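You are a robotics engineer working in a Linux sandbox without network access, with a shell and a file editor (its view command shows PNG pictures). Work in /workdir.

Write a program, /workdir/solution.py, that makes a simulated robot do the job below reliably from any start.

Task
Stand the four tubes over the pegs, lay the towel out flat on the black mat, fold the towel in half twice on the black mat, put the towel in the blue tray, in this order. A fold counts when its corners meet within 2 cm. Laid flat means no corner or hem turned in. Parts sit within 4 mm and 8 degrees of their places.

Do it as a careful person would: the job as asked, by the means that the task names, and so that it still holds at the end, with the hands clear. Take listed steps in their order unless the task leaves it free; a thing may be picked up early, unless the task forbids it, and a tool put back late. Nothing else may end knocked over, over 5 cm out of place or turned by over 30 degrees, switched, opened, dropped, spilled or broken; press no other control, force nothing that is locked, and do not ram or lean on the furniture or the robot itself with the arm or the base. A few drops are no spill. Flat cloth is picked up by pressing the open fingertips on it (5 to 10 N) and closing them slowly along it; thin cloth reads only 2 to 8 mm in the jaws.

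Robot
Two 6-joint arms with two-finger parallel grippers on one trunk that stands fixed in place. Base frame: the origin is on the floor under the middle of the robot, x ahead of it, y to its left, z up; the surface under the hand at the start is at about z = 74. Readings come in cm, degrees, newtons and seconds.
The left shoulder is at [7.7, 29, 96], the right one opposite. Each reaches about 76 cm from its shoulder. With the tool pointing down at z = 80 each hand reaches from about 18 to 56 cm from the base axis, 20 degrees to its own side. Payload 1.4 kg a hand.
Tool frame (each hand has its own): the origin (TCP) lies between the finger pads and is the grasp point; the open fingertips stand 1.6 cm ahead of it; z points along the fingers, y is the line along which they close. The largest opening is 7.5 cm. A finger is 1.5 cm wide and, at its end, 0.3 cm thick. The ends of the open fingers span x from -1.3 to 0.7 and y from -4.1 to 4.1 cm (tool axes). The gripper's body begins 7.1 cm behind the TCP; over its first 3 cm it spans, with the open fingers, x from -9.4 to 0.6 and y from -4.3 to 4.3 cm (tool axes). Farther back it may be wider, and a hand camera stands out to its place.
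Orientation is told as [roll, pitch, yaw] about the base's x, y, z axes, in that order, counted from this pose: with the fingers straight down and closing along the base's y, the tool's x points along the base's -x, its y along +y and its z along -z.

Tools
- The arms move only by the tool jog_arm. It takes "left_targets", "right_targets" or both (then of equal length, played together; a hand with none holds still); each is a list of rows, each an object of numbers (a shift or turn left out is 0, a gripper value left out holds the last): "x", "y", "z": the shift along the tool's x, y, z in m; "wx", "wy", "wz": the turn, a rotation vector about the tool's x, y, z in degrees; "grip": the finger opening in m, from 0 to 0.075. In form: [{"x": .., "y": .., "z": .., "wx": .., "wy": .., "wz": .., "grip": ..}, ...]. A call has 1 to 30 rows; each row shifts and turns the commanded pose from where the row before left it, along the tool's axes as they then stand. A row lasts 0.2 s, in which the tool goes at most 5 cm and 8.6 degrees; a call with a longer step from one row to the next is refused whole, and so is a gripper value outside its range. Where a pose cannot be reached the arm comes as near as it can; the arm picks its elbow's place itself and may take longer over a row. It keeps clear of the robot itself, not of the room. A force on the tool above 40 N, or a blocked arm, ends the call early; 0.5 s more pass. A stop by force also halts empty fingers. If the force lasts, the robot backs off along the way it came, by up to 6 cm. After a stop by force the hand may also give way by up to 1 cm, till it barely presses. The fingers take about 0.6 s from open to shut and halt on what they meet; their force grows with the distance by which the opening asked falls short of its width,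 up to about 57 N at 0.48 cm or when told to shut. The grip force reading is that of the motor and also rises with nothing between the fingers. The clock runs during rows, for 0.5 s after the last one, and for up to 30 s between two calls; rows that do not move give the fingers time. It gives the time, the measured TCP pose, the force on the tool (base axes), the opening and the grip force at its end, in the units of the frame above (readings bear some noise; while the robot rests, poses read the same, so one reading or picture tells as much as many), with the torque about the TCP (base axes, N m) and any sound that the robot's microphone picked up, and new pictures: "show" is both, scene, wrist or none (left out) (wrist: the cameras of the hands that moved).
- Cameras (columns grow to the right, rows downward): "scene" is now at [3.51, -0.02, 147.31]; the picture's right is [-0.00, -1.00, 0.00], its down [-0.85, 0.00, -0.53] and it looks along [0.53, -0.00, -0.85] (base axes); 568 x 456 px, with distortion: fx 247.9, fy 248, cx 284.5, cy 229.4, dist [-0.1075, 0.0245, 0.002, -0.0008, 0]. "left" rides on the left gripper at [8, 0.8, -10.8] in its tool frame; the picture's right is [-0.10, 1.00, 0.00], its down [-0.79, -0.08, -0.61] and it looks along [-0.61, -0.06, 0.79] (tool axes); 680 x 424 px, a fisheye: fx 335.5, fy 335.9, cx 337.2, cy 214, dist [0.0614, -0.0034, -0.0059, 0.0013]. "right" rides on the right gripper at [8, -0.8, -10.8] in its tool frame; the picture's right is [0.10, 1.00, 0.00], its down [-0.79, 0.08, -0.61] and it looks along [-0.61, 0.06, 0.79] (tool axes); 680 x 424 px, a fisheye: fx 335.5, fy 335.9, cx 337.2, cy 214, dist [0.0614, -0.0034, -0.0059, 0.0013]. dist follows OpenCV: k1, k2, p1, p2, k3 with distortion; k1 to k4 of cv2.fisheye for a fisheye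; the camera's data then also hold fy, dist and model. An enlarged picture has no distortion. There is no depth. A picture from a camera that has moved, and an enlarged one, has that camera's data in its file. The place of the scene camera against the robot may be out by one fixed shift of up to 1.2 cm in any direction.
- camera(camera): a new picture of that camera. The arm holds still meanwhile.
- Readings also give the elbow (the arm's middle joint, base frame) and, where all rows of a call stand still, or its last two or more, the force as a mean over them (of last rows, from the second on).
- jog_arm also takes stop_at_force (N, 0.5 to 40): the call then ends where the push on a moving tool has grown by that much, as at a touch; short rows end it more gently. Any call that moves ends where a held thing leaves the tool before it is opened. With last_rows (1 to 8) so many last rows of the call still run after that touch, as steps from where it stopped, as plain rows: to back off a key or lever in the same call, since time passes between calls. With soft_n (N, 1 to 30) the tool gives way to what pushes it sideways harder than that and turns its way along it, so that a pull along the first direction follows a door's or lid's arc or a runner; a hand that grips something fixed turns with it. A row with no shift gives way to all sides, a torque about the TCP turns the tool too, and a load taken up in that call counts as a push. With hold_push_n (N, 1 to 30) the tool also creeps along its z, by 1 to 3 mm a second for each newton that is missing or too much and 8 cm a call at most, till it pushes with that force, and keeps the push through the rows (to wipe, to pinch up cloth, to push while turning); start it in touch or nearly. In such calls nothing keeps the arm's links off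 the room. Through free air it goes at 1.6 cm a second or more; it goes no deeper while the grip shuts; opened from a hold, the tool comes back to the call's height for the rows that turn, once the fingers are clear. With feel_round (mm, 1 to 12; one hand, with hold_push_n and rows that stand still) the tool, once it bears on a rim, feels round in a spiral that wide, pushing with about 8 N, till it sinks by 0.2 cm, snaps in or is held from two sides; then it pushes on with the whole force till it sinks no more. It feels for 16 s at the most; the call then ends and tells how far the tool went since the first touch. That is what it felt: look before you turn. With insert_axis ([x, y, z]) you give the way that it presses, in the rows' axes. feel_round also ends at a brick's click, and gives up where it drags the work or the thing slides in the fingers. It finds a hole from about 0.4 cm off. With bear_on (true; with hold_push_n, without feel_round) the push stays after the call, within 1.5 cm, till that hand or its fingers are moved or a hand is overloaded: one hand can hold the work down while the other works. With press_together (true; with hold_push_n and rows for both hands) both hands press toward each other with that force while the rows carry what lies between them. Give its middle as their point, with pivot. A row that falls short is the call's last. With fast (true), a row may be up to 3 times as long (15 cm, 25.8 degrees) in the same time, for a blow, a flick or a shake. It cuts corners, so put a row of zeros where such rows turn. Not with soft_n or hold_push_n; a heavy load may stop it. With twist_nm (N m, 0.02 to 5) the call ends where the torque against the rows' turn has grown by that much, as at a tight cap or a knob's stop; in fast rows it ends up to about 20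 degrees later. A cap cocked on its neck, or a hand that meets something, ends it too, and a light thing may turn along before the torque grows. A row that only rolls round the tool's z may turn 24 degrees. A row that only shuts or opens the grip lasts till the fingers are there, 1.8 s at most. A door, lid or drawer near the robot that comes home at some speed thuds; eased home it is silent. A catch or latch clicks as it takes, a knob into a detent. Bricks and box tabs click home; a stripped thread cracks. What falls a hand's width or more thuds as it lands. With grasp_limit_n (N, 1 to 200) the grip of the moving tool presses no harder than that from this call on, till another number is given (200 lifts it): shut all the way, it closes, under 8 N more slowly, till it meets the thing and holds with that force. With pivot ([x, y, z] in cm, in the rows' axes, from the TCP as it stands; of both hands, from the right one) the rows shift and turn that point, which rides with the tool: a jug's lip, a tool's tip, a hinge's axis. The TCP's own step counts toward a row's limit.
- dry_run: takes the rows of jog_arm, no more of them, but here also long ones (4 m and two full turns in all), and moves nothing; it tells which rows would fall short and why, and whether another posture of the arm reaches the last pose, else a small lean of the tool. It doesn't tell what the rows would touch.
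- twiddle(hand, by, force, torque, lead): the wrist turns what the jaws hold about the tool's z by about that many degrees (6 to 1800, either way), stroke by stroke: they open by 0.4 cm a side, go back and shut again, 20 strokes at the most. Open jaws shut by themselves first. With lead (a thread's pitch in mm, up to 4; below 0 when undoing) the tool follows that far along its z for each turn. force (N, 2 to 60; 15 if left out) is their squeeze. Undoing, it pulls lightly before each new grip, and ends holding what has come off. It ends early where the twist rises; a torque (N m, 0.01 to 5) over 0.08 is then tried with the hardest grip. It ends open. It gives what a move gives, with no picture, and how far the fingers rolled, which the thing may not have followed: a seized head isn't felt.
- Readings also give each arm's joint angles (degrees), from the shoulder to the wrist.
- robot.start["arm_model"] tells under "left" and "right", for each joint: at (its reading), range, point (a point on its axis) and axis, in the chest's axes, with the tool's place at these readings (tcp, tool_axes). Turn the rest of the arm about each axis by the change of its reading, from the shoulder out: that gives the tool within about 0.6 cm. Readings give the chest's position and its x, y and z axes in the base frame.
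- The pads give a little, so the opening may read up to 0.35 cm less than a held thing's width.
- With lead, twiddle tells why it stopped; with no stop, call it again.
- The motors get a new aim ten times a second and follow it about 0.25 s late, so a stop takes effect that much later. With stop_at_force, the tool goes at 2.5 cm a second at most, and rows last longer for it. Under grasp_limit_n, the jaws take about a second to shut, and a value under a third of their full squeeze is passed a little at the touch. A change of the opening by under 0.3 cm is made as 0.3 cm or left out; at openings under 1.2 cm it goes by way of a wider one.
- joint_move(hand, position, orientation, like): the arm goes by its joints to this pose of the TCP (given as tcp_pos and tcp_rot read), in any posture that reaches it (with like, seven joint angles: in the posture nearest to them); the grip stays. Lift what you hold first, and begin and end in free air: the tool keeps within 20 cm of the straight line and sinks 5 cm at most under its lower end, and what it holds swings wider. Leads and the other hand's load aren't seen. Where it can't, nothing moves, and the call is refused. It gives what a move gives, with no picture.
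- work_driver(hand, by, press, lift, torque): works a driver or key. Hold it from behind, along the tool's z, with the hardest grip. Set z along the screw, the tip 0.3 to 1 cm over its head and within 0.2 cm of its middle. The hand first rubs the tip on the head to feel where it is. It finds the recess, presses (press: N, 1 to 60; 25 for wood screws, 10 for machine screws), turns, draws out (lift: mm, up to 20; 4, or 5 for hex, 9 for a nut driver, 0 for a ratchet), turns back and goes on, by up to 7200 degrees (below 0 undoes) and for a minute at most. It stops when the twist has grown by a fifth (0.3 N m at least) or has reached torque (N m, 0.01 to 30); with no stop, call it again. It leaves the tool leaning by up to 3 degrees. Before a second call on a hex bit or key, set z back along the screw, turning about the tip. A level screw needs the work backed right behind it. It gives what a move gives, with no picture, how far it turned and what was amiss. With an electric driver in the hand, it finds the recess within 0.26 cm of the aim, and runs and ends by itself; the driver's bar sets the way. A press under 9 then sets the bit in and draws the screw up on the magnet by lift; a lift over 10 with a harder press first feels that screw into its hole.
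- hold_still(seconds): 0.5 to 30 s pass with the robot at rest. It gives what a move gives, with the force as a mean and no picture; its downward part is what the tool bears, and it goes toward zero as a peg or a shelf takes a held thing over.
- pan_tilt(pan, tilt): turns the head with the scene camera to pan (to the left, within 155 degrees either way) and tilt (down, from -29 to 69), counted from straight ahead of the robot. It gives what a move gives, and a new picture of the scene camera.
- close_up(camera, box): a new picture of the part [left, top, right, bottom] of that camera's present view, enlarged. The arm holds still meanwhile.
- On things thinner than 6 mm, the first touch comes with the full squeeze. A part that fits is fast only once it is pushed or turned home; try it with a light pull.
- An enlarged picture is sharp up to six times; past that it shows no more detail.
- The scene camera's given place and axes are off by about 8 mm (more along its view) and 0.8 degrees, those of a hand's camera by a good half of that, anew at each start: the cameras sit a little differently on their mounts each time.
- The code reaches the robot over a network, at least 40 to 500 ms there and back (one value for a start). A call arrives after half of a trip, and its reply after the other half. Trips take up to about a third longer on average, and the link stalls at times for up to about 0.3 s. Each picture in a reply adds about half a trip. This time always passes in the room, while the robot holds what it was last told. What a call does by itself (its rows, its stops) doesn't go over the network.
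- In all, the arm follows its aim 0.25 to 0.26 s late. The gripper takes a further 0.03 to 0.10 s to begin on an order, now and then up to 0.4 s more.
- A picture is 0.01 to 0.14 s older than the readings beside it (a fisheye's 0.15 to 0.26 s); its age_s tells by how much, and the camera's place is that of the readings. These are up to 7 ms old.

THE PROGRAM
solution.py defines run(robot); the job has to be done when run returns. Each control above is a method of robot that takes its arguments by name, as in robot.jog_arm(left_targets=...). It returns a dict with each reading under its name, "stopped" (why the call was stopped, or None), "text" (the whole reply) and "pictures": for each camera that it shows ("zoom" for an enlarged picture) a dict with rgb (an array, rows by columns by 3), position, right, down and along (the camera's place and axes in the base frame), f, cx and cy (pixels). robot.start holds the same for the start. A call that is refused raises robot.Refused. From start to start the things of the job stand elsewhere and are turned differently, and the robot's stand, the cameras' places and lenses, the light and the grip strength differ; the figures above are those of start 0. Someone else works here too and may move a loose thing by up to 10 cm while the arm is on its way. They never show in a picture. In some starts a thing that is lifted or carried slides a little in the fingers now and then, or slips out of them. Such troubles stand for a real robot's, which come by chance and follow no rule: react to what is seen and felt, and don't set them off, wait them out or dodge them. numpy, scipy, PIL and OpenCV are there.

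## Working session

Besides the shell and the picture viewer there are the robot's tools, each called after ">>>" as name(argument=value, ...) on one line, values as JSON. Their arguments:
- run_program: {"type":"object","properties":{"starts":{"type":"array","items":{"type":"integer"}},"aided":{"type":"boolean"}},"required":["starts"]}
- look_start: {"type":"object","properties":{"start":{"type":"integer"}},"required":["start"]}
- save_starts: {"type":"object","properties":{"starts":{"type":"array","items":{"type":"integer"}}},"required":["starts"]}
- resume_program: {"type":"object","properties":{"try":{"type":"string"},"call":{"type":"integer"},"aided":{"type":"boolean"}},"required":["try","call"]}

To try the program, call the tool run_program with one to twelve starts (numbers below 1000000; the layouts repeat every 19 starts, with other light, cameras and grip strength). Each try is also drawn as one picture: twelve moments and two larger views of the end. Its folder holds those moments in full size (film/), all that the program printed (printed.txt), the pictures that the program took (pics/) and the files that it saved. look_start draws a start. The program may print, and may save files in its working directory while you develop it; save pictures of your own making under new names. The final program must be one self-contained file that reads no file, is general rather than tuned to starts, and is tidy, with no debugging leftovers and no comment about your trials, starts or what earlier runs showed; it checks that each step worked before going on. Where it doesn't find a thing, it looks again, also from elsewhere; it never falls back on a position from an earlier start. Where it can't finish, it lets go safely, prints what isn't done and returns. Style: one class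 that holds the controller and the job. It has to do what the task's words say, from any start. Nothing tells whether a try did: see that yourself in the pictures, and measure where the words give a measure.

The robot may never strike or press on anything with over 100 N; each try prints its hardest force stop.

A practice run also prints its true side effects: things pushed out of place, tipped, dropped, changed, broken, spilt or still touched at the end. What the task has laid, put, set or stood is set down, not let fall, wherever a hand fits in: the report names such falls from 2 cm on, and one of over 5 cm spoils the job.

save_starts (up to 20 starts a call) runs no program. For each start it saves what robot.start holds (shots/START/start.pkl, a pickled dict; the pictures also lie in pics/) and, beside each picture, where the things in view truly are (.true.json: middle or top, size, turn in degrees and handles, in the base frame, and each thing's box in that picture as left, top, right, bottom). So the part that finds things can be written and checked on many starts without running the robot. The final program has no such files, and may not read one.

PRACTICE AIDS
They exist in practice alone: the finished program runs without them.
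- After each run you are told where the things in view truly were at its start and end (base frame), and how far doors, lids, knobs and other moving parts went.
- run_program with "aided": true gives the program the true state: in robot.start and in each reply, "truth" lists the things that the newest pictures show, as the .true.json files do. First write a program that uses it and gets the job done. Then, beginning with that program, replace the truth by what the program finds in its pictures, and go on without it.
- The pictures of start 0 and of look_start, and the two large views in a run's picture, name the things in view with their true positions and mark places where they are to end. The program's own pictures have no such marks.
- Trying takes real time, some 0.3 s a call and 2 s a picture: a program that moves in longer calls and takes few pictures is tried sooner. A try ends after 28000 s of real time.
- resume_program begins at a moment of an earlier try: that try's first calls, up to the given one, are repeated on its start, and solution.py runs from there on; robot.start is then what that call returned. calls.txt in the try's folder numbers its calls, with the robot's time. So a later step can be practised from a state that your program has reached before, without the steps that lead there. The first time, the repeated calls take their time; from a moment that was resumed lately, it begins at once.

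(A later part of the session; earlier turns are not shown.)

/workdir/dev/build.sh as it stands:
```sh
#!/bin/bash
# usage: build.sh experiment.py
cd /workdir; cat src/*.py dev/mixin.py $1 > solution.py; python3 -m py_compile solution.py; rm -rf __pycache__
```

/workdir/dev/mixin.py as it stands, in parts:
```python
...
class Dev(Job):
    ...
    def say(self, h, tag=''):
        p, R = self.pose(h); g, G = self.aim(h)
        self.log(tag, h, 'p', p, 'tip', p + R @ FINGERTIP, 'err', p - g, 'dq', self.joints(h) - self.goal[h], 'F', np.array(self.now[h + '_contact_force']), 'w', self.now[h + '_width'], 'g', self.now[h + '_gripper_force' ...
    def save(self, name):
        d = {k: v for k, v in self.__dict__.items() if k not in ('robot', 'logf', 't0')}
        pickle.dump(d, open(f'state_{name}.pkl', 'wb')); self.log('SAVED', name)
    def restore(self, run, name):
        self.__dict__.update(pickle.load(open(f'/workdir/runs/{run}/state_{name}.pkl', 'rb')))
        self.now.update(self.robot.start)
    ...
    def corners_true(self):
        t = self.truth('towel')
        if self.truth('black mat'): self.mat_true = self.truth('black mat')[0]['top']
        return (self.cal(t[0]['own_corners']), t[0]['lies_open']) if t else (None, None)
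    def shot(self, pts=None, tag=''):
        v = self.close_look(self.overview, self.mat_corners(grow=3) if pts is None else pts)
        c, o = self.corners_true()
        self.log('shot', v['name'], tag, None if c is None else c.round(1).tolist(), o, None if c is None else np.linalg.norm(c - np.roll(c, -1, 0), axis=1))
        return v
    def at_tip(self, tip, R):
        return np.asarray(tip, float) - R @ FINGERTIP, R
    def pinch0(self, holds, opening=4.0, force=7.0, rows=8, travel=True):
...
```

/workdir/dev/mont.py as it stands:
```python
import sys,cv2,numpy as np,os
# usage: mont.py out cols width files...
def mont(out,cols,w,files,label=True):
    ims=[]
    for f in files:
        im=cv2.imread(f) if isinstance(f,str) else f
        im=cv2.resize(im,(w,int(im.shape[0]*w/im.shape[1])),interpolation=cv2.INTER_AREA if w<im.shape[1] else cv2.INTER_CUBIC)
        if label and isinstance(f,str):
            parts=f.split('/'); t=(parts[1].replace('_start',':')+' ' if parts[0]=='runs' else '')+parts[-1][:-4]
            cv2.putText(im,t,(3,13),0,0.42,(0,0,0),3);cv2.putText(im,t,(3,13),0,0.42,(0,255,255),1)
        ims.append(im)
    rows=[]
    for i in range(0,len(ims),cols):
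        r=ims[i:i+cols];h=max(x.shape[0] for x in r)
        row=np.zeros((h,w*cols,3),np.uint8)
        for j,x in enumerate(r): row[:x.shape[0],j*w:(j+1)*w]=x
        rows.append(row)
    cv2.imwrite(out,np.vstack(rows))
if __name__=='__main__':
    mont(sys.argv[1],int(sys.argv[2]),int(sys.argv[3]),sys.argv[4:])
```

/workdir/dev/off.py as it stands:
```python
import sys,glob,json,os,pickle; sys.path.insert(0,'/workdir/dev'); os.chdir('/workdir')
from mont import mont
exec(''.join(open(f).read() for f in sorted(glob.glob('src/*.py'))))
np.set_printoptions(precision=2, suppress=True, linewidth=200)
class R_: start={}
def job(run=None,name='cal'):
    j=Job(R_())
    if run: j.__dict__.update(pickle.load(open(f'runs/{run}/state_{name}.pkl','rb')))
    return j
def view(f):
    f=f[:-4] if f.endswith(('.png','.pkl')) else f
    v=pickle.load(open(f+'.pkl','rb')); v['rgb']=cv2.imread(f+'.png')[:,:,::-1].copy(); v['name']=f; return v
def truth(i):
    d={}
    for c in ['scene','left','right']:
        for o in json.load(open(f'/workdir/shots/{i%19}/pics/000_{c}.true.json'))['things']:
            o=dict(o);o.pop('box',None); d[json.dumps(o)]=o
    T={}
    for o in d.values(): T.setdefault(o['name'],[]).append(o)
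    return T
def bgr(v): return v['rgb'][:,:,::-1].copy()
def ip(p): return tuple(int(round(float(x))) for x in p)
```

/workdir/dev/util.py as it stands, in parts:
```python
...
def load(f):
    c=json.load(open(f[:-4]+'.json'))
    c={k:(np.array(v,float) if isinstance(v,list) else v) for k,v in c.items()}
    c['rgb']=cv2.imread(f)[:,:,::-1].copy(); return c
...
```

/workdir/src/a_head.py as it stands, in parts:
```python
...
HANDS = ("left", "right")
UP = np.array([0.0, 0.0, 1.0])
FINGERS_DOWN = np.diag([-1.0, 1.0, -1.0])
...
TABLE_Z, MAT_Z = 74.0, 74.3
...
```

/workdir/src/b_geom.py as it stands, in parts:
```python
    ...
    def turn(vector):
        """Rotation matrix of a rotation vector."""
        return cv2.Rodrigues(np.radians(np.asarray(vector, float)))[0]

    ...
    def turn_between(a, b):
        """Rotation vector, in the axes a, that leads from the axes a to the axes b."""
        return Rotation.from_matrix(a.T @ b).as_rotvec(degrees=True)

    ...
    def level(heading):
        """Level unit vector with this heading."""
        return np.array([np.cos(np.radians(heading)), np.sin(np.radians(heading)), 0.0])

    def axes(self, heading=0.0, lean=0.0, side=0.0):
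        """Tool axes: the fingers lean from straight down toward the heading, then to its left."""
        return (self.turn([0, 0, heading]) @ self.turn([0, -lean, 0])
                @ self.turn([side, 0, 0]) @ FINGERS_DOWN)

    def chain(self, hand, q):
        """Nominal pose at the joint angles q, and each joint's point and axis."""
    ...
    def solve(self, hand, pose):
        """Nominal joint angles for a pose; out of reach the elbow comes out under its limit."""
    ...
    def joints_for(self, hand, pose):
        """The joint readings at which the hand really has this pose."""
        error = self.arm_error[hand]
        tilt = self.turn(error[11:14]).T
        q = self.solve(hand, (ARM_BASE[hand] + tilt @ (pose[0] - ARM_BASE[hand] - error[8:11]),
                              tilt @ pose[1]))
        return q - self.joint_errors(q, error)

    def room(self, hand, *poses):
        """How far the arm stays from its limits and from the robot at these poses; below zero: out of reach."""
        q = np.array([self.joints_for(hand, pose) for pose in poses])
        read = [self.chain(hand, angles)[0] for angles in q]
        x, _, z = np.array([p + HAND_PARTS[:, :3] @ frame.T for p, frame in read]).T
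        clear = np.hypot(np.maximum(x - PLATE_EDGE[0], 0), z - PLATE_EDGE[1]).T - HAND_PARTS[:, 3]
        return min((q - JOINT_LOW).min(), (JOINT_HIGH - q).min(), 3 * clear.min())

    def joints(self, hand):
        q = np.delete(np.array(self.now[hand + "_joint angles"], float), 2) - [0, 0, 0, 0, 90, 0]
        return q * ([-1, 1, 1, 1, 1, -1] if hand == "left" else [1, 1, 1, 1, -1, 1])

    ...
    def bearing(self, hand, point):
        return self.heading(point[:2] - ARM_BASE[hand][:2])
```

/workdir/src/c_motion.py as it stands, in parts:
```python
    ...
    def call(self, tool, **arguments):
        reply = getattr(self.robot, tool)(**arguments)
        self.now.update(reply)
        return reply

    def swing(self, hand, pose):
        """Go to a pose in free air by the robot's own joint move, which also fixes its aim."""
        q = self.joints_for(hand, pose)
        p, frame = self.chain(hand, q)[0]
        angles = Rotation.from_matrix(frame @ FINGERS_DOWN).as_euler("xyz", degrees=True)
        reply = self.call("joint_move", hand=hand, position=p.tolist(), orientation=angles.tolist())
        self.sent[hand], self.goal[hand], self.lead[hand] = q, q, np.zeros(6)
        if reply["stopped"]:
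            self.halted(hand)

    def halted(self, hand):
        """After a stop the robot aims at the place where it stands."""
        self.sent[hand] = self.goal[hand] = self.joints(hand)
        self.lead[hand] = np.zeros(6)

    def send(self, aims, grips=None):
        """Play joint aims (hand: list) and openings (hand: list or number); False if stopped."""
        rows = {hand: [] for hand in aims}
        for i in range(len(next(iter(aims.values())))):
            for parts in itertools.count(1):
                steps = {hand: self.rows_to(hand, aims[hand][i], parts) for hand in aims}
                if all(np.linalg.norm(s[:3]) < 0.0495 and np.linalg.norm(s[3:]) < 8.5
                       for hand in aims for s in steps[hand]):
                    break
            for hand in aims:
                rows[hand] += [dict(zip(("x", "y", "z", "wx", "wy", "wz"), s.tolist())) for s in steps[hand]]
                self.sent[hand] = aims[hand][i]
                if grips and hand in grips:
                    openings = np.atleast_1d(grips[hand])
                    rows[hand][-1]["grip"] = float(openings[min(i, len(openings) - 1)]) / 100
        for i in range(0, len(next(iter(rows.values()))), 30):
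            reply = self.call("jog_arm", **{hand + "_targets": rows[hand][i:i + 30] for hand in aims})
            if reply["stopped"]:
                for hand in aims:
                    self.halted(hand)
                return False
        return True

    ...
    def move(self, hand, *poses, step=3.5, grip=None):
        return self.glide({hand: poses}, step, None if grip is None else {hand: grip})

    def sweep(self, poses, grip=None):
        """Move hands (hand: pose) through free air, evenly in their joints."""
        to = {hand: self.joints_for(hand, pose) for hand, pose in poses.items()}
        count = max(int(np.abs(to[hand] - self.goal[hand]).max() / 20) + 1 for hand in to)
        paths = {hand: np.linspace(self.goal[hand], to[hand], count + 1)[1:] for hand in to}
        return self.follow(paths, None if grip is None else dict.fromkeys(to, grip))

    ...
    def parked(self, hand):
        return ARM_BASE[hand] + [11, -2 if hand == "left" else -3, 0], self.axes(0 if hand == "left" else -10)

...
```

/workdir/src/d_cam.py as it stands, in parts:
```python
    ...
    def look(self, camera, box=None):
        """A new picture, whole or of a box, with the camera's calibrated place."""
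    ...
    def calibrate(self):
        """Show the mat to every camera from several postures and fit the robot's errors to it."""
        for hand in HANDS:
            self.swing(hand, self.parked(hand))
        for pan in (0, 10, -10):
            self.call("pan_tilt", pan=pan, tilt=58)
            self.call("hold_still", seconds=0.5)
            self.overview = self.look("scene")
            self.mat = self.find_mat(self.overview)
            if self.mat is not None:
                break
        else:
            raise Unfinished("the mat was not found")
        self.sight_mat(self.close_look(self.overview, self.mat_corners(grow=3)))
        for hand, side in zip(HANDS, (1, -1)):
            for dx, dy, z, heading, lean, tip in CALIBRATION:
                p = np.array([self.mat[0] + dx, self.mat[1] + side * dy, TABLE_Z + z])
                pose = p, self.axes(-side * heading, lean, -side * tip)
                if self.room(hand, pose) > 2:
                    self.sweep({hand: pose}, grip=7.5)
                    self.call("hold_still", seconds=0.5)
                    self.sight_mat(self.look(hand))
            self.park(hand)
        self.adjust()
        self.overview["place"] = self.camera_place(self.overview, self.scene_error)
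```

```bash
cd /workdir; cat > dev/show.sh <<'E'
#!/bin/bash
# show.sh run cols width [glob]
cd /workdir; r=$(ls -d runs/$1* | head -1); python3 dev/mont.py pics/m.png ${2:-4} ${3:-450} $r/v/${4:-*}.png
E
chmod +x dev/show.sh; cat runs/013_start1/log.txt | cut -c1-260; dev/show.sh 013
```

```text
[73 t=119.7 rt=1] shot v/0073_scene_z  [[37.8, -9.0, 74.4], [35.4, -2.5, 74.8], [39.9, -3.8, 75.4], [51.8, -3.6, 74.4]] 0.24 [ 6.91  4.72 11.94 15.06]
[73 t=119.7 rt=1] left 42.22486302287233
[73 t=119.7 rt=1] right 43.09772390407372
[74 t=124.1 rt=4] ODD jog_arm {'left hand out of reach, approached as far as the arm can': 'row 14 (row 14: the arm would meet the other arm; short by 0.7 cm and 0.0 degrees)'}
[75 t=125.6 rt=6] ODD jog_arm {'right hand out of reach, approached as far as the arm can': 'row 3 (row 3: the arm would meet the other arm; short by 1.3 cm and 0.0 degrees)'}
[76 t=126.6 rt=7] ODD jog_arm {'stopped': 'stopped in row 1 (left hand): the arm was blocked (arm near the other arm); the commanded pose is now the measured one', 'left hand out of reach, approached as far as the arm can': 'row 1 (row 1: the arm would meet th
[76 t=126.6 rt=7] near left p [50.69 -1.06 82.51] tip [51.29 -1.33 81.05] err [0. 0. 0.] dq [0. 0. 0. 0. 0. 0.] F [-1.3 -0.2  0.1] w 4.0 g 0.0
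[76 t=126.6 rt=7] near right p [40.98 -8.23 82.07] tip [41.33 -7.62 80.63] err [0. 0. 0.] dq [0. 0. 0. 0. 0. 0.] F [0.  0.  0.1] w 4.0 g 0.1
[77 t=127.7 rt=7] ODD jog_arm {'left hand out of reach, approached as far as the arm can': 'row 1 (row 1: the arm would meet the other arm; short by 1.4 cm and 1.0 degrees)', 'right hand out of reach, approached as far as the arm can': 'row 1 (row 1: the arm w
[78 t=128.9 rt=8] push left p [49.01 -0.02 80.45] tip [49.51 -0.23 78.95] err [-0.33  2.56  4.65] dq [ 2.03 -8.95  6.38  2.6   0.2  -0.55] F [-3.4  3.1  1.6] w 4.0 g 0.0
[78 t=128.9 rt=8] push right p [39.77 -8.99 80.25] tip [40.06 -8.42 78.78] err [ 1.7  -1.48  4.45] dq [-3.16 -7.22  0.61  3.02  0.47 -1.44] F [0.9 0.4 2.4] w 4.0 g 0.0
[79 t=131.4 rt=10] shut left p [48.92  0.15 80.3 ] tip [49.42 -0.05 78.79] err [-0.41  2.74  4.49] dq [ 2.13 -8.75  6.28  3.    0.2  -0.55] F [ 0.3 -0.3  1.9] w 0.0 g 41.9
[79 t=131.4 rt=10] shut right p [39.72 -8.96 80.18] tip [40.01 -8.41 78.71] err [ 1.65 -1.46  4.38] dq [-3.06 -7.12  0.61  3.02  0.37 -1.44] F [-0.5 -0.3  1.5] w 0.0 g 42.1
[86 t=135.7 rt=18] shot v/0086_scene_z  [[37.8, -9.0, 74.4], [35.4, -2.5, 74.8], [39.9, -3.8, 75.4], [51.8, -3.6, 74.4]] 0.24 [ 6.91  4.72 11.94 15.06]
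[88 t=141.6 rt=20] w18 left p [ 47.38   6.56 116.54] tip [ 48.42   6.04 115.44] err [-1.67  3.51  9.01] dq [  2.21  -2.57 -16.3   12.4    1.27  -0.95] F [-9.6  4.6 -9.1] w 0.0 g 42.3
[88 t=141.6 rt=20] w18 right p [ 48.57 -19.22 114.15] tip [ 49.59 -18.67 113.05] err [-0.49 -3.24  6.62] dq [-5.16 -3.29 -8.19  5.31  3.86 -0.95] F [-8.9 -0.2 -9.4] w 0.0 g 42.0
[89 t=141.6 rt=21] shot v/0089_scene_z  [[37.8, -9.0, 74.4], [35.4, -2.5, 74.8], [39.9, -3.8, 75.4], [51.8, -3.6, 74.4]] 0.24 [ 6.91  4.72 11.94 15.06]
[89 t=141.6 rt=21] SAVED w18
[91 t=144.7 rt=22] w22 left p [ 47.91   8.32 113.99] tip [ 48.9    7.83 112.83] err [-1.14  3.27  6.47] dq [  2.52  -2.4  -11.12  10.07   1.04  -0.91] F [ 8.2 -5.6  8. ] w 0.0 g 42.3
[91 t=144.7 rt=22] w22 right p [ 48.33 -21.35 113.76] tip [ 49.34 -20.76 112.66] err [-0.72 -3.37  6.23] dq [-6.04 -3.43 -7.23  5.19  5.8  -1.71] F [4.6 0.6 2. ] w 0.0 g 41.9
[92 t=144.7 rt=23] shot v/0092_scene_z  [[37.8, -9.0, 74.4], [35.4, -2.5, 74.8], [39.9, -3.8, 75.4], [51.8, -3.6, 74.4]] 0.24 [ 6.91  4.72 11.94 15.06]
[92 t=144.7 rt=23] SAVED w22
[94 t=148.2 rt=25] w24 left p [ 47.74   9.11 113.99] tip [ 48.73   8.62 112.83] err [-1.32  3.06  6.46] dq [  2.33  -3.   -10.06   9.41   0.89  -0.92] F [ 6.7 -4.7  5.9] w 0.0 g 42.6
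[94 t=148.2 rt=25] w24 right p [ 48.4  -22.27 113.99] tip [ 49.42 -21.68 112.91] err [-0.65 -3.29  6.47] dq [-6.21 -3.26 -7.74  5.1   6.32 -1.76] F [7.8 0.9 5.4] w 0.0 g 42.3
[95 t=148.2 rt=26] shot v/0095_scene_z  [[37.8, -9.0, 74.4], [35.4, -2.5, 74.8], [39.9, -3.8, 75.4], [51.8, -3.6, 74.4]] 0.24 [ 6.91  4.72 11.94 15.06]
[95 t=148.2 rt=26] SAVED w24
[97 t=151.3 rt=28] w26 left p [ 47.64  10.1  113.85] tip [ 48.63   9.62 112.68] err [-1.41  3.06  6.32] dq [ 2.32 -3.12 -9.69  9.44  1.07 -1.06] F [ 6.6 -3.7  5.4] w 0.0 g 41.9
[97 t=151.3 rt=28] w26 right p [ 48.47 -23.22 113.9 ] tip [ 49.49 -22.63 112.82] err [-0.58 -3.24  6.38] dq [-6.16 -2.97 -7.94  5.04  6.22 -1.89] F [8.9 1.  6.8] w 0.0 g 42.3
[98 t=151.3 rt=28] shot v/0098_scene_z  [[37.8, -9.0, 74.4], [35.4, -2.5, 74.8], [39.9, -3.8, 75.4], [51.8, -3.6, 74.4]] 0.24 [ 6.91  4.72 11.94 15.06]
[98 t=151.3 rt=28] SAVED w26
[100 t=154.5 rt=30] w28 left p [ 47.56  11.23 113.96] tip [ 48.56  10.74 112.8 ] err [-1.49  3.18  6.43] dq [ 2.58 -3.73 -8.95  8.98  0.86 -0.92] F [ 2.3 -1.   0.1] w 0.0 g 42.2
[100 t=154.5 rt=30] w28 right p [ 48.37 -24.24 113.73] tip [ 49.39 -23.66 112.64] err [-0.68 -3.26  6.2 ] dq [-6.2  -3.04 -7.54  4.94  6.13 -1.9 ] F [9.2 0.6 6.4] w 0.0 g 41.6
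[101 t=154.5 rt=30] shot v/0101_scene_z  [[37.8, -9.0, 74.4], [35.4, -2.5, 74.8], [39.9, -3.8, 75.4], [51.8, -3.6, 74.4]] 0.24 [ 6.91  4.72 11.94 15.06]
[101 t=154.5 rt=30] SAVED w28
```

View /workdir/pics/m.png

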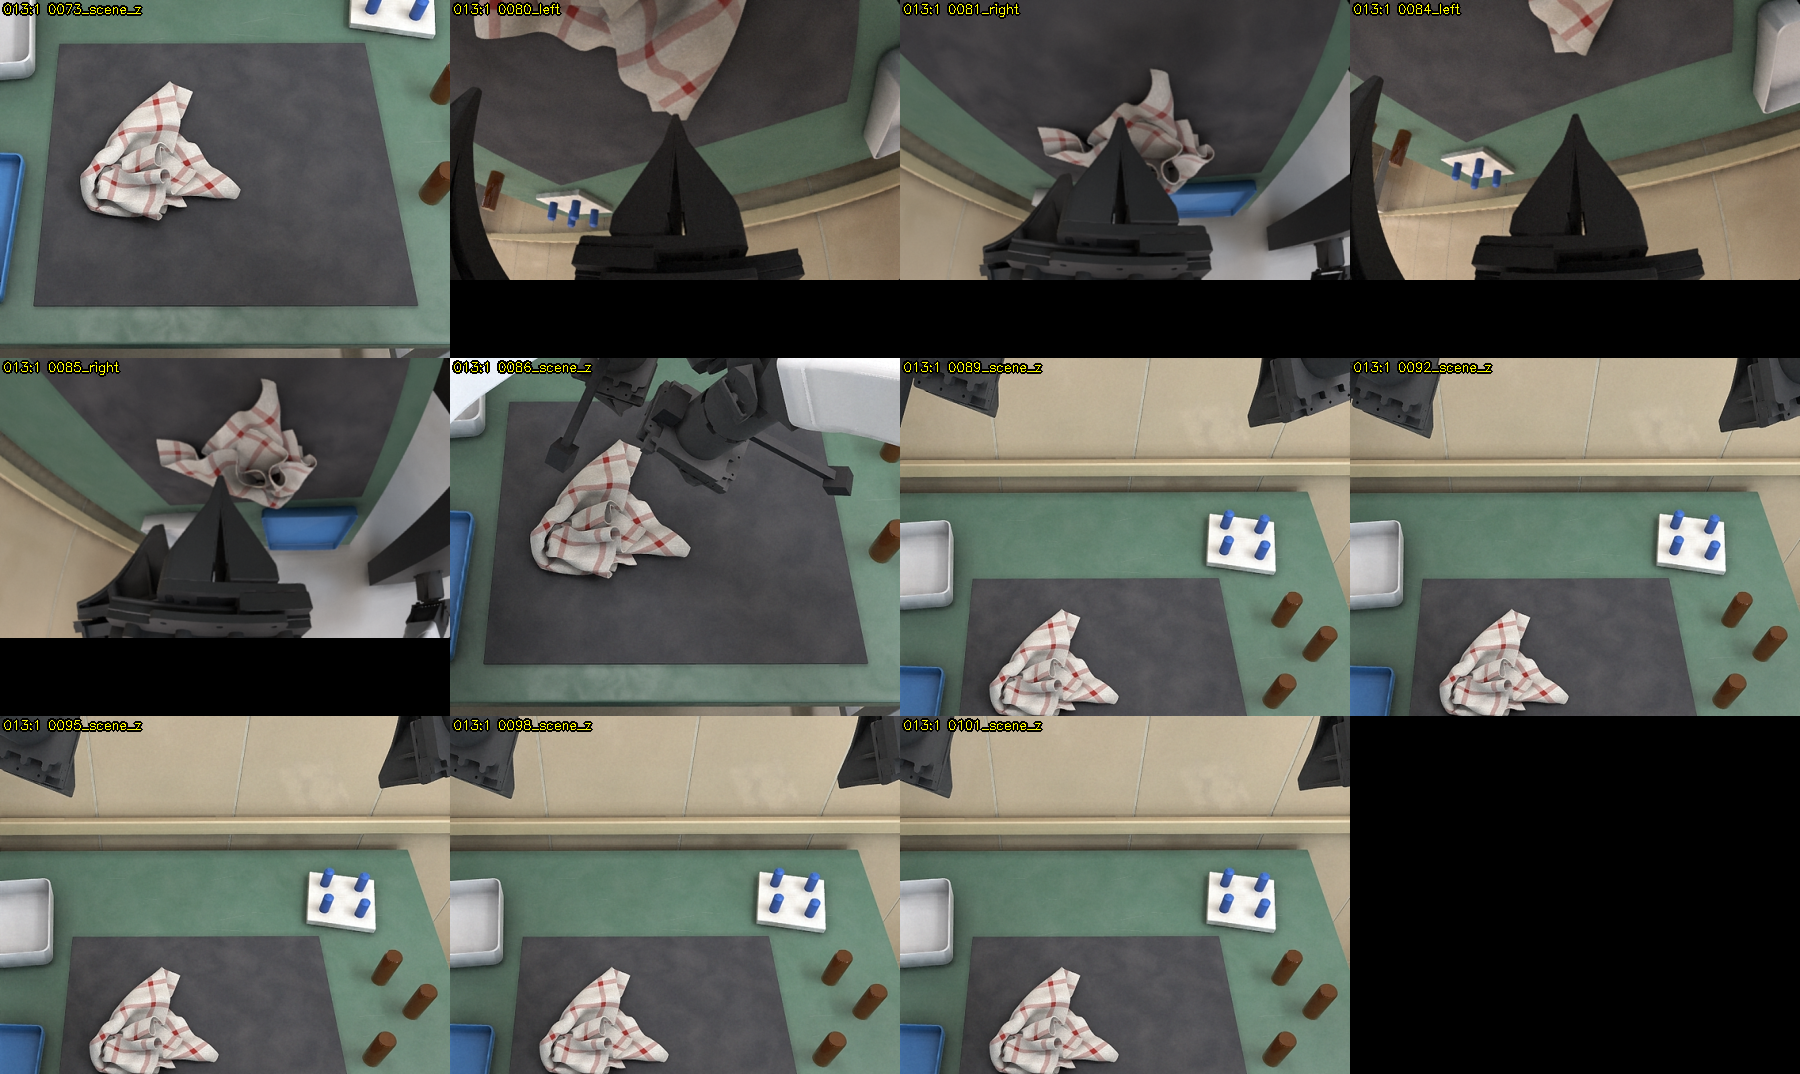

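```bash
cd /workdir; python3 - <<'E'
s=open('src/c_motion.py').read()
old=s[s.index("    def swing("):s.index("    def send(")]
new='''    def swing(self, hand, q):
        """Go to joint angles by the robot's own joint move, which also tells what it aims at."""
        p, frame = self.chain(hand, q)[0]
        angles = Rotation.from_matrix(frame @ FINGERS_DOWN).as_euler("xyz", degrees=True)
        try:
            if self.call("joint_move", hand=hand, position=p.tolist(), orientation=angles.tolist())["stopped"]:
                q = self.joints(hand)
        except self.robot.Refused:
            q = self.joints(hand)
        self.sent[hand], self.goal[hand], self.lead[hand] = q, q, np.zeros(6)

'''
s=s.replace(old,new)
s=s.replace('''            if reply["stopped"]:
                for hand in aims:
                    self.halted(hand)
                return False
''','''            short = [hand for hand in aims if reply["stopped"] or hand + " hand out of reach" in reply["text"]]
            for hand in short:
                self.swing(hand, self.joints(hand))
            if short:
                return False
''')
open('src/c_motion.py','w').write(s)
s=open('src/d_cam.py').read()
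s=s.replace("self.swing(hand, self.parked(hand))","self.swing(hand, self.joints_for(hand, self.parked(hand)))")
open('src/d_cam.py','w').write(s)
E
cat > dev/e8.py <<'E'
def box(p,r=7): return np.array(p)+np.array([[r,r,0],[-r,-r,0],[r,-r,0],[-r,r,0]])
def run(robot):
    j=Dev(robot); j.restore('012_start1','heap'); j.shot(); c,_=j.corners_true()
    b=c[0]+[0.5,2.0,0]; b[2]=MAT_Z; h='right'
    R=j.axes(70,20)
    j.pinch0({h:(b,R)}); j.look(h)
    j.move(h,j.at_tip(b+4*UP,R),step=2)
    j.call('hold_still',seconds=.5); j.look(h); j.shot(box(b))
    m=np.array([j.mat[0],j.mat[1],MAT_Z])
    j.move(h,j.at_tip(m+[2,10,41],j.axes(45,45))); j.call('hold_still',seconds=1); j.say(h,'top'); j.look(h)
    j.shot(m+np.array([[8,22,44],[8,-10,44],[-5,-10,0],[-5,22,0]])); j.save('hang')
    j.move(h,j.at_tip(m+[2,14,38],j.axes(45,45)),j.at_tip(m+[2,0,18],j.axes(45,30)),j.at_tip(m+[2,-17,4],j.axes(45,20)),step=3)
    j.call('hold_still',seconds=.5); j.shot(); j.look(h); j.save('kite')
    # two hand clearance data
    rng=np.random.default_rng(0); out=[]
    A={h:j.chain(h,j.sent[h])[0] for h in HANDS}
    while len(out)<700:
        c=np.array([rng.uniform(36,54),rng.uniform(-12,12),rng.uniform(78,105)]); d=j.level(90+rng.uniform(-80,80))*rng.uniform(1,12)+[0,0,rng.uniform(-4,4)*(rng.random()<.4)]
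        P={h:(c+s*d,j.axes(j.bearing(h,c+s*d)+rng.uniform(-80,80),rng.uniform(-10,70),rng.uniform(-35,35))) for h,s in zip(HANDS,(1,-1))}
        P={h:j.chain(h,j.solve(h,P[h]))[0] if j.room(h,P[h])>4 else None for h in HANDS}
        if any(p is None for p in P.values()): continue
        rows={h+'_targets':[dict(zip(("x","y","z","wx","wy","wz"),np.r_[A[h][1].T@(P[h][0]-A[h][0])/100,j.turn_between(A[h][1],P[h][1])].tolist()))] for h in HANDS}
        try: r=robot.dry_run(**rows)['text']
        except robot.Refused as e: r='REF '+str(e)
        out.append((P,r))
    pickle.dump(out,open('dry.pkl','wb'))
E
dev/build.sh dev/e8.py
```

```text
(no output)
```

>>> resume_program(try="012_start1", call=72, aided=true)

```text
start 1: the program ran to its end; ended at 400 s after 720 calls; force stops 0; side effects: gc cloth is still touched; picture: runs/014_start1/film.png
truly, at the start (base frame, cm): peg drainer middle [68.2, -32.3, 76.5], turned -11.0 degrees; rinsed tube middle [46.2, -39.5, 77.3], turned 118.0 degrees; rinsed tube middle [52.4, -36.0, 77.3], turned 145.0 degrees; rinsed tube middle [30.0, -38.7, 77.3], turned -11.0 degrees; rinsed tube middle [38.3, -31.7, 77.3], turned 26.0 degrees; towel middle [61.9, 27.5, 75.9], its own corners [[57.2, 32.6, 77.2], [57.3, 18.4, 74.5], [70.6, 19.3, 74.5], [68.7, 36.3, 74.8]], 31% lying open; black mat top [43.0, -6.5, 74.3], turned -90.0 degrees; tray top [34.4, 28.4, 74.4], turned -92.0 degrees; blue tray middle [34.4, 28.4, 75.1], turned -92.0 degrees; low tub middle [62.4, 27.4, 76.0], turned -85.0 degrees
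truly, at the end (base frame, cm): peg drainer middle [68.2, -32.3, 76.5], turned -11.0 degrees; rinsed tube middle [46.2, -39.5, 77.3], turned 118.0 degrees; rinsed tube middle [52.4, -36.0, 77.3], turned 145.0 degrees; rinsed tube middle [30.0, -38.7, 77.3], turned -11.0 degrees; rinsed tube middle [38.3, -31.7, 77.3], turned 26.0 degrees; towel middle [45.6, -6.0, 76.0], its own corners [[42.6, -24.9, 78.1], [49.7, 2.4, 74.4], [45.2, -6.3, 76.6], [49.4, -6.1, 74.4]], 35% lying open; black mat top [43.0, -6.5, 74.3], turned -90.0 degrees; tray top [34.4, 28.4, 74.4], turned -92.0 degrees; blue tray middle [34.4, 28.4, 75.1], turned -92.0 degrees
```

```bash
cd /workdir; cat runs/014_start1/log.txt | cut -c1-260; dev/show.sh 014 3 600
```

```text
[73 t=119.7 rt=1] shot v/0073_scene_z  [[37.8, -9.0, 74.4], [35.4, -2.5, 74.8], [39.9, -3.8, 75.4], [51.8, -3.6, 74.4]] 0.24 [ 6.91  4.72 11.94 15.06]
[76 t=127.2 rt=7] near right p [38.05 -7.52 76.99] tip [38.23 -7.   75.49] err [-0.02 -0.02 -0.01] dq [-0.05 -0.03  0.11 -0.07  0.17 -0.32] F [-6.5 -3.3  1.9] w 4.0 g 0.0
[78 t=130.0 rt=11] push right p [37.98 -7.62 75.76] tip [38.17 -7.11 74.25] err [-0.09 -0.11 -0.04] dq [ 0.04 -0.02  0.11  0.12 -0.33  0.36] F [ 3.4  0.8 12.4] w 3.98 g 0.0
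[79 t=132.8 rt=17] shut right p [37.96 -7.67 75.79] tip [38.15 -7.16 74.29] err [-0.11 -0.16 -0.01] dq [-0.06 -0.12  0.21  0.12 -0.23  0.56] F [-0.1  1.5 12.6] w 0.19 g 54.7
[84 t=136.6 rt=29] shot v/0084_scene_z  [[37.4, -9.1, 79.1], [35.1, -2.8, 74.7], [40.5, -3.6, 79.7], [51.8, -3.6, 74.4]] 0.23 [ 7.99  7.4  12.48 16.17]
[86 t=142.8 rt=42] top right p [ 42.21   1.91 113.4 ] tip [ 42.98   2.67 112.22] err [ 0.11  0.08 -0.24] dq [ 0.04  0.42 -0.2   0.   -0.17  0.02] F [-0.7 -1.7 -0.2] w 0.19 g 55.6
[88 t=142.8 rt=45] shot v/0088_scene_z  [[41.6, 1.1, 112.3], [47.6, 3.7, 85.5], [44.9, 8.6, 100.2], [42.4, 0.9, 95.8]] 0.12 [27.58 15.76  9.21 16.52]
[88 t=142.8 rt=45] SAVED hang
[91 t=150.3 rt=62] shot v/0091_scene_z  [[42.0, -24.9, 78.9], [48.6, 2.5, 74.4], [44.1, -6.3, 76.7], [48.2, -6.0, 74.4]] 0.35 [28.47 10.06  4.71 20.33]
[92 t=150.3 rt=64] SAVED kite
```

View /workdir/pics/m.png

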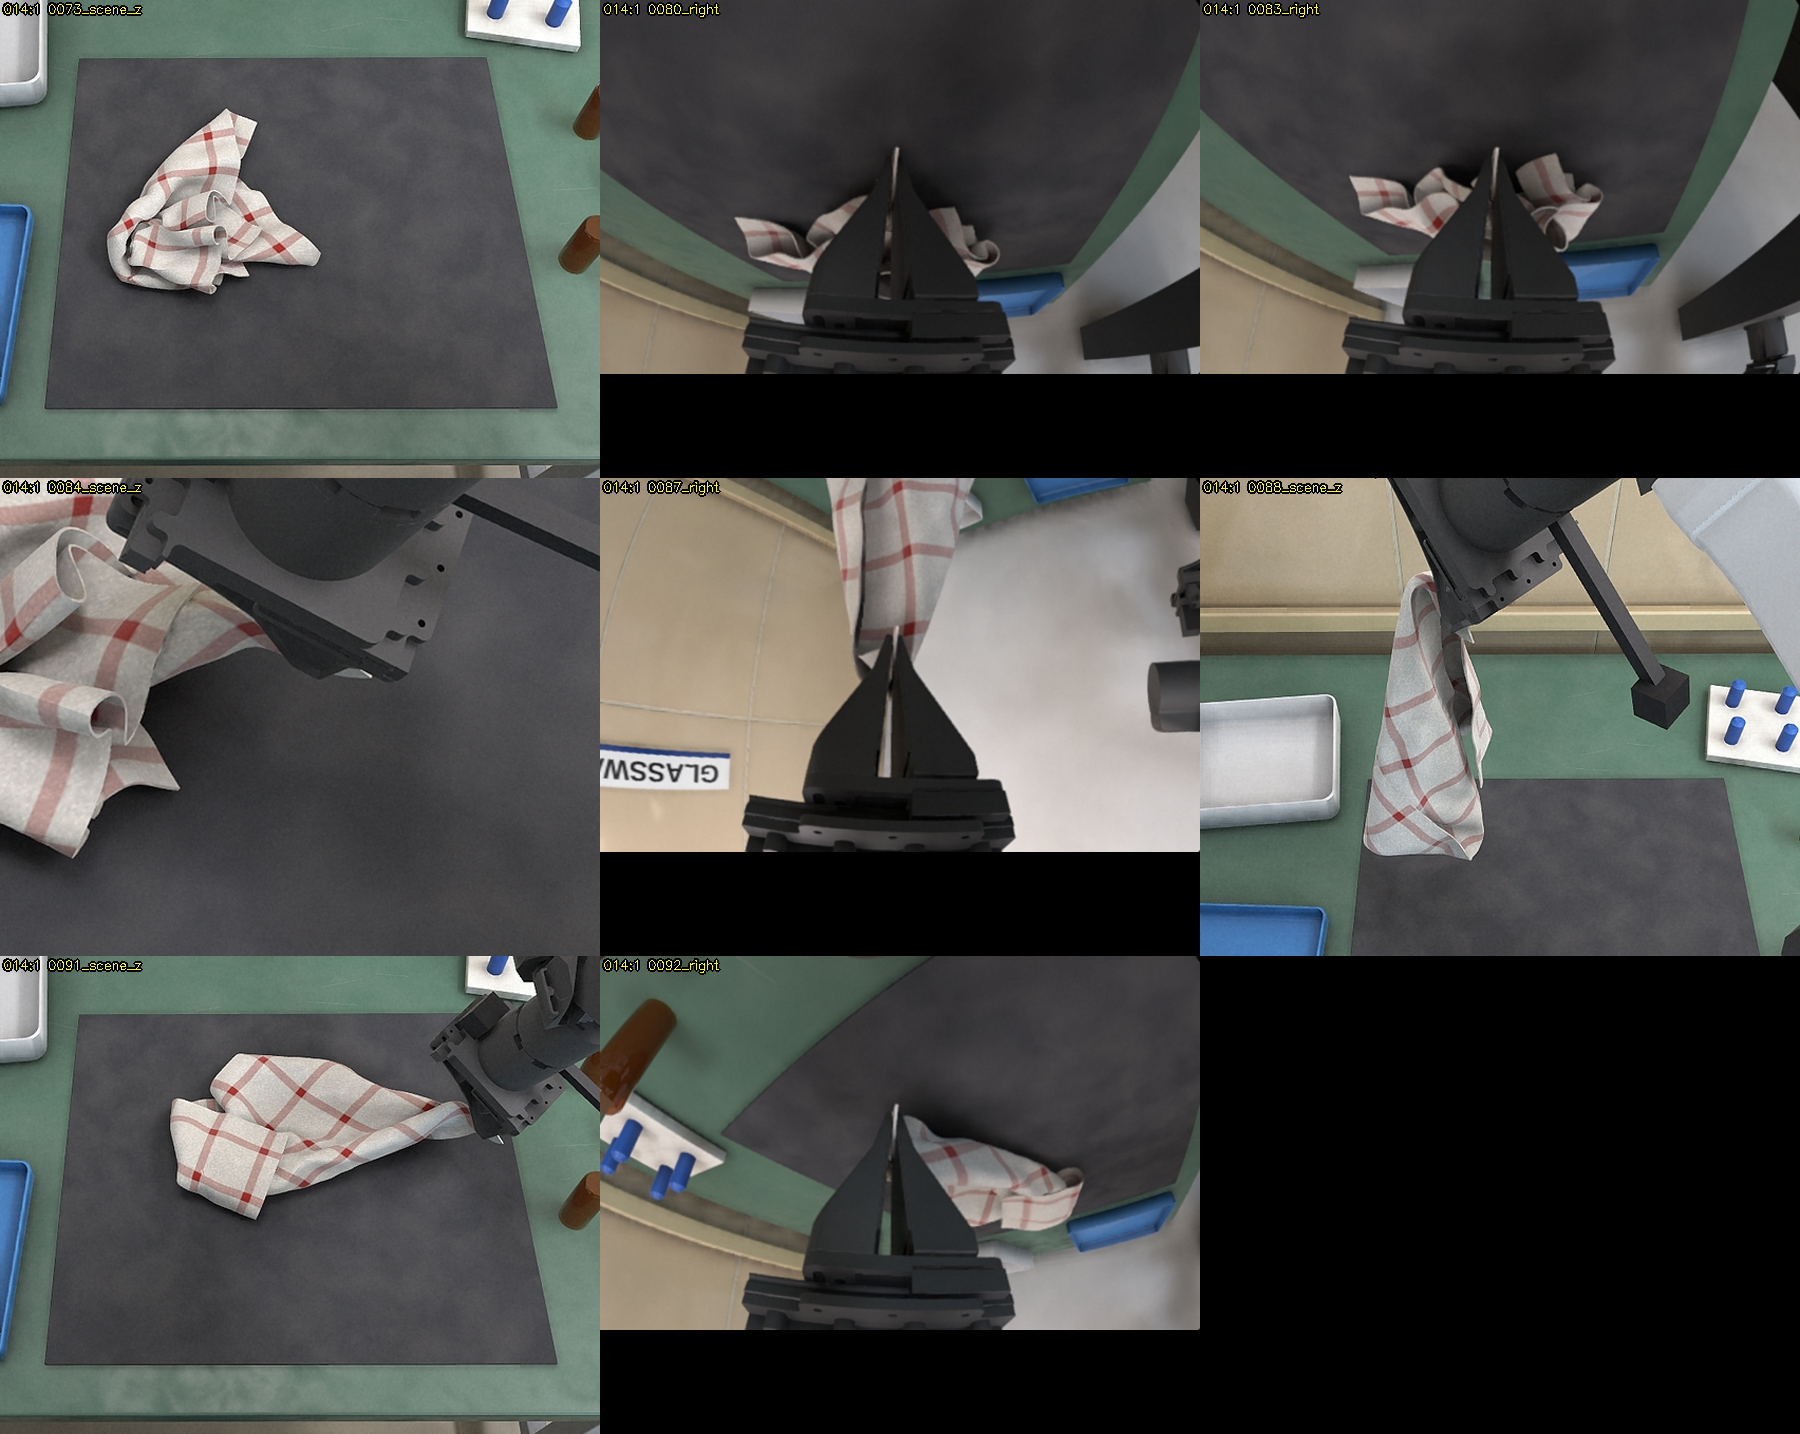

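```bash
cd /workdir; cat > dev/t4.py <<'E'
from off import *
import re,collections
j=job(); D=pickle.load(open('runs/014_start1/dry.pkl','rb'))
print(collections.Counter(re.sub(r'[-\d.]+','#',r)[:110] for p,r in D).most_common(5))
D=[(P,r) for P,r in D if 'body' not in r and ('other arm' in r or 'every row' in r)]
Y=np.array(['other arm' in r for P,r in D]); print(Y.sum(),len(Y))
F={h:(np.array([P[h][0] for P,r in D]),np.array([P[h][1] for P,r in D])) for h in HANDS}
J={h:np.array([j.chain(h,j.solve(h,P[h]))[1][3:5] for P,r in D]) for h in HANDS}
def parts(v):
    # tip, fingers(+-y), body(+-y), cam, motor ; then wrist joints
    loc=np.array([[0,v[0],v[1]],[0,-v[0],v[1]],[v[2],v[3],v[4]],[v[2],-v[3],v[4]],[v[5],v[6],v[7]],[v[5],-v[6],v[7]],[8,0,-10.8],[-4.4,0,-16.6]])
    r=np.array([v[8],v[8],v[9],v[9],v[10],v[10],v[11],v[12],v[13]])
    return loc,r
def sc(v):
    loc,r=parts(v)
    P={h:np.concatenate([F[h][0][:,None]+np.einsum('nij,kj->nki',F[h][1],loc),J[h][:,:1]],1) for h in HANDS}
    d=np.linalg.norm(P['left'][:,:,None]-P['right'][:,None],axis=-1)-r[:,None]-r[None]
    return d.reshape(len(d),-1).min(1)
def loss(v):
    s=sc(v); return np.sum(np.minimum(np.logaddexp(0,np.where(Y,s,-s)*1.5),4))
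from scipy.optimize import differential_evolution as de
r=de(loss,[(0,5),(-4,1),(-3,1),(0,5),(-10,-4),(-9,-3),(0,5),(-12,-6)]+[(1,7)]*6,seed=0,maxiter=120,tol=1e-3,popsize=10)
print(r.x,r.fun); s=sc(r.x)
print('bad with s>0',np.sort(s[Y&(s>0)]),'good with s<0',np.sort(s[~Y&(s<0)]))
E
cd dev; python3 t4.py; cd ..
cat >> dev/mixin.py <<'E'
    def shake(self, offsets, hands):
        """offsets: world shifts from the present aim, one per row"""
        rows = {}
        for h in hands:
            R = self.chain(h, self.sent[h])[0][1]
            d = np.diff(np.vstack([np.zeros(3), offsets, np.zeros(3)]), axis=0) @ R / 100
            rows[h + '_targets'] = [dict(zip('xyz', r.tolist())) for r in d]
        return self.call('jog_arm', fast=True, **rows)
E
cat > dev/e9.py <<'E'
def run(robot):
    j=Dev(robot); j.restore('014_start1','hang'); h='right'
    m=np.array([j.mat[0],j.mat[1],MAT_Z]); B=m+np.array([[8,22,44],[8,-10,44],[-5,-10,0],[-5,22,0]])
    j.call('hold_still',seconds=3); j.shot(B,'wait')
    j.shake(np.array([[0,0,-10],[0,0,3]]*4),[h]); j.call('hold_still',seconds=1); j.say(h); j.shot(B,'updown')
    j.shake(np.array([[0,6,0],[0,-6,0]]*4),[h]); j.call('hold_still',seconds=1); j.say(h); j.shot(B,'side')
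    j.shake(np.array([[0,0,-4],[0,0,-10],[0,0,-4],[0,0,4]]*3),[h]); j.call('hold_still',seconds=1); j.say(h); j.shot(B,'updown slow'); j.save('shaken')
E
dev/build.sh dev/e9.py
```

```text
[('every row is in reach', 501), ('left hand would fall short: row # (row #: the arm would meet the other arm; short by # cm and # degrees; anoth', 172), ('right hand would fall short: row # (row #: the arm would meet the other arm; short by # cm and # degrees; anot', 15), ("left hand would fall short: row # (row #: the arm would meet the robot's body; short by # cm and # degrees; an", 7), ('left hand would fall short: row # (row #: the arm would meet the other arm; short by # cm and # degrees; no cl', 4)]
191 692
[ 0.53 -4.    1.    0.   -8.51 -5.81  1.1  -6.43  1.1   1.83  1.    1.    6.43  7.  ] 131.04589631485914
bad with s>0 [0.05 0.07 0.51 0.52 0.56 0.56 0.58 0.66 0.91 0.96 1.04 1.12 1.31 1.6  2.54 3.22 3.67 3.81 3.84 7.26] good with s<0 [-10.64 -10.08  -7.3   -5.87  -4.53  -4.1   -3.85  -3.3   -2.98  -2.46  -2.35  -1.93  -1.01  -0.88  -0.38  -0.37  -0.35  -0.29  -0.24  -0.18  -0.14  -0.14  -0.14  -0.1   -0.01]
```

>>> resume_program(try="014_start1", call=88, aided=true)

```text
start 1: the program ran to its end; ended at 161 s after 11 calls; force stops 0; side effects: gc cloth is still touched; picture: runs/015_start1/film.png
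truly, at the start (base frame, cm): peg drainer middle [68.2, -32.3, 76.5], turned -11.0 degrees; rinsed tube middle [46.2, -39.5, 77.3], turned 118.0 degrees; rinsed tube middle [52.4, -36.0, 77.3], turned 145.0 degrees; rinsed tube middle [30.0, -38.7, 77.3], turned -11.0 degrees; rinsed tube middle [38.3, -31.7, 77.3], turned 26.0 degrees; towel middle [61.9, 27.5, 75.9], its own corners [[57.2, 32.6, 77.2], [57.3, 18.4, 74.5], [70.6, 19.3, 74.5], [68.7, 36.3, 74.8]], 31% lying open; black mat top [43.0, -6.5, 74.3], turned -90.0 degrees; tray top [34.4, 28.4, 74.4], turned -92.0 degrees; blue tray middle [34.4, 28.4, 75.1], turned -92.0 degrees; low tub middle [62.4, 27.4, 76.0], turned -85.0 degrees
truly, at the end (base frame, cm): peg drainer middle [68.2, -32.3, 76.5], turned -11.0 degrees; rinsed tube middle [46.2, -39.5, 77.3], turned 118.0 degrees; rinsed tube middle [52.4, -36.0, 77.3], turned 145.0 degrees; rinsed tube middle [30.0, -38.7, 77.3], turned -11.0 degrees; rinsed tube middle [38.3, -31.7, 77.3], turned 26.0 degrees; towel middle [45.9, 6.1, 98.0], its own corners [[42.8, 2.0, 112.4], [48.4, 5.7, 85.7], [45.8, 9.3, 99.6], [46.0, 1.0, 95.7]], 13% lying open; black mat top [43.0, -6.5, 74.3], turned -90.0 degrees; tray top [34.4, 28.4, 74.4], turned -92.0 degrees; blue tray middle [34.4, 28.4, 75.1], turned -92.0 degrees
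```

```bash
cd /workdir; cat runs/015_start1/log.txt | cut -c1-260; dev/show.sh 015 4 450
```

```text
[90 t=147.7 rt=7] shot v/0090_scene_z wait [[41.6, 1.2, 112.3], [47.6, 3.6, 85.5], [45.0, 8.6, 100.2], [43.1, 0.3, 95.7]] 0.12 [27.56 15.78  9.63 16.69]
[91 t=150.7 rt=12] ODD jog_arm {'right hand out of reach, approached as far as the arm can': "row 2 (row 2: the arm can't take that pose from this posture; short by 3.7 cm and 0.0 degrees)"}
[92 t=152.6 rt=17]  right p [ 42.21   2.18 113.37] tip [ 42.97   2.95 112.19] err [ 0.11  0.35 -0.28] dq [ 0.34 -0.48  1.9  -1.5  -0.37  0.22] F [-3.2 -4.3 -2.4] w 0.19 g 55.0
[93 t=152.6 rt=18] shot v/0093_scene_z updown [[41.5, 1.4, 112.2], [47.4, 3.9, 85.4], [44.9, 8.6, 99.6], [44.2, -0.2, 95.6]] 0.13 [27.55 15.2   9.69 16.89]
[94 t=154.2 rt=21] ODD jog_arm {'right hand out of reach, approached as far as the arm can': "row 1 (row 1: the arm can't take that pose from this posture; short by 5.5 cm and 0.0 degrees)"}
[95 t=156.0 rt=24]  right p [ 42.07   2.35 113.42] tip [ 42.84   3.12 112.25] err [-0.03  0.52 -0.23] dq [ 0.64 -0.38  1.6  -1.4  -0.57  0.42] F [-1.8 -3.5 -1.4] w 0.19 g 54.9
[96 t=156.0 rt=26] shot v/0096_scene_z side [[41.4, 1.6, 112.2], [47.4, 3.9, 85.4], [45.0, 8.7, 99.5], [42.8, 1.1, 95.6]] 0.12 [27.55 15.12  8.82 16.67]
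[97 t=158.5 rt=30] ODD jog_arm {'right hand out of reach, approached as far as the arm can': "row 4 (row 4: the arm can't take that pose from this posture; short by 3.8 cm and 0.0 degrees)"}
[98 t=160.3 rt=35]  right p [ 42.35   2.68 113.59] tip [ 43.14   3.47 112.44] err [ 0.26  0.85 -0.06] dq [ 0.74 -0.08  1.2  -2.3  -0.67  0.52] F [ 0.5 -1.5  0. ] w 0.19 g 54.9
[99 t=160.3 rt=36] shot v/0099_scene_z updown slow [[41.7, 2.0, 112.4], [46.5, 4.5, 85.6], [44.3, 8.9, 99.4], [41.0, 1.8, 96.5]] 0.12 [27.33 14.68  8.35 15.92]
[99 t=160.3 rt=36] SAVED shaken
```

View /workdir/pics/m.png

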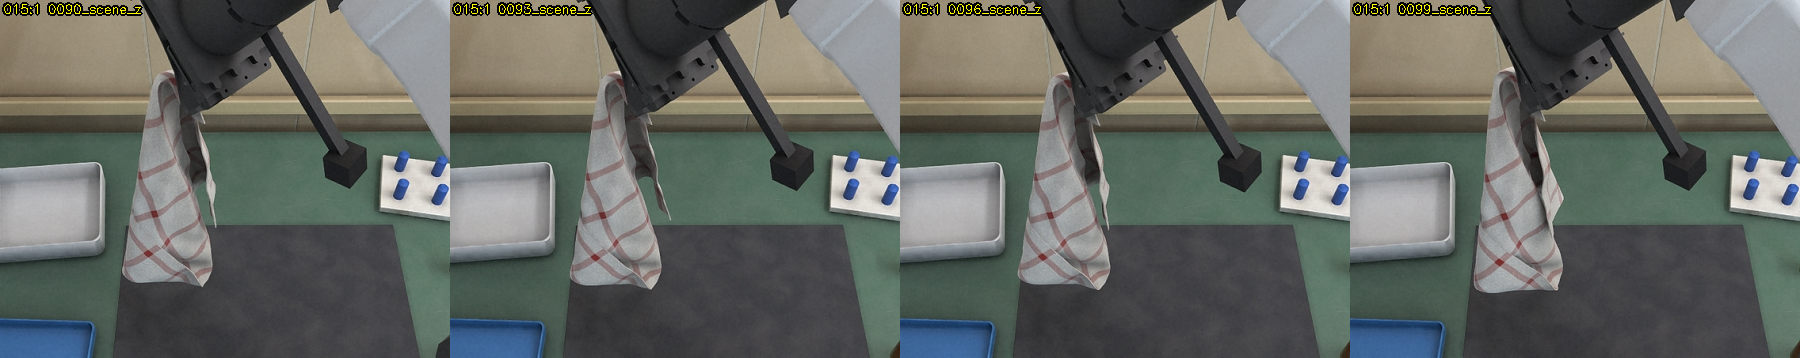

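```bash
cd /workdir; cat > dev/e9.py <<'E'
def run(robot):
    j=Dev(robot); j.restore('014_start1','hang'); h='right'
    m=np.array([j.mat[0],j.mat[1],MAT_Z]); B=m+np.array([[8,15,44],[8,-20,44],[-5,-20,0],[-5,15,0]])
    j.move(h,j.at_tip(m+[0,-4,41],j.axes(35,55)))
    j.sweep({'left':(m+[6,17,18],j.axes(-80,45))},grip=7.5); j.call('hold_still',seconds=1); j.look('left')
    for roll in (60,-60):
        p,R=j.at_tip(m+[0,-4,41],j.axes(35,55)@j.turn([0,0,roll])); j.move(h,(p,R)); j.call('hold_still',seconds=1); j.look('left'); j.shot(B,'roll')
    j.move(h,j.at_tip(m+[0,-4,41],j.axes(35,55)))
    j.shake(np.array([[0,0,-10],[0,0,4]]*4),[h]); j.call('hold_still',seconds=1); j.say(h); j.look('left'); j.shot(B,'updown')
    j.shake(np.array([[0,6,0],[0,-7,0]]*4),[h]); j.call('hold_still',seconds=1); j.say(h); j.look('left'); j.shot(B,'side')
    j.shake(np.array([[0,0,8],[0,0,-6],[0,0,-16],[0,0,-4]]*3),[h]); j.call('hold_still',seconds=1); j.say(h); j.look('left'); j.shot(B,'updown slow'); j.save('shaken')
E
dev/build.sh dev/e9.py
```

```text
(no output)
```

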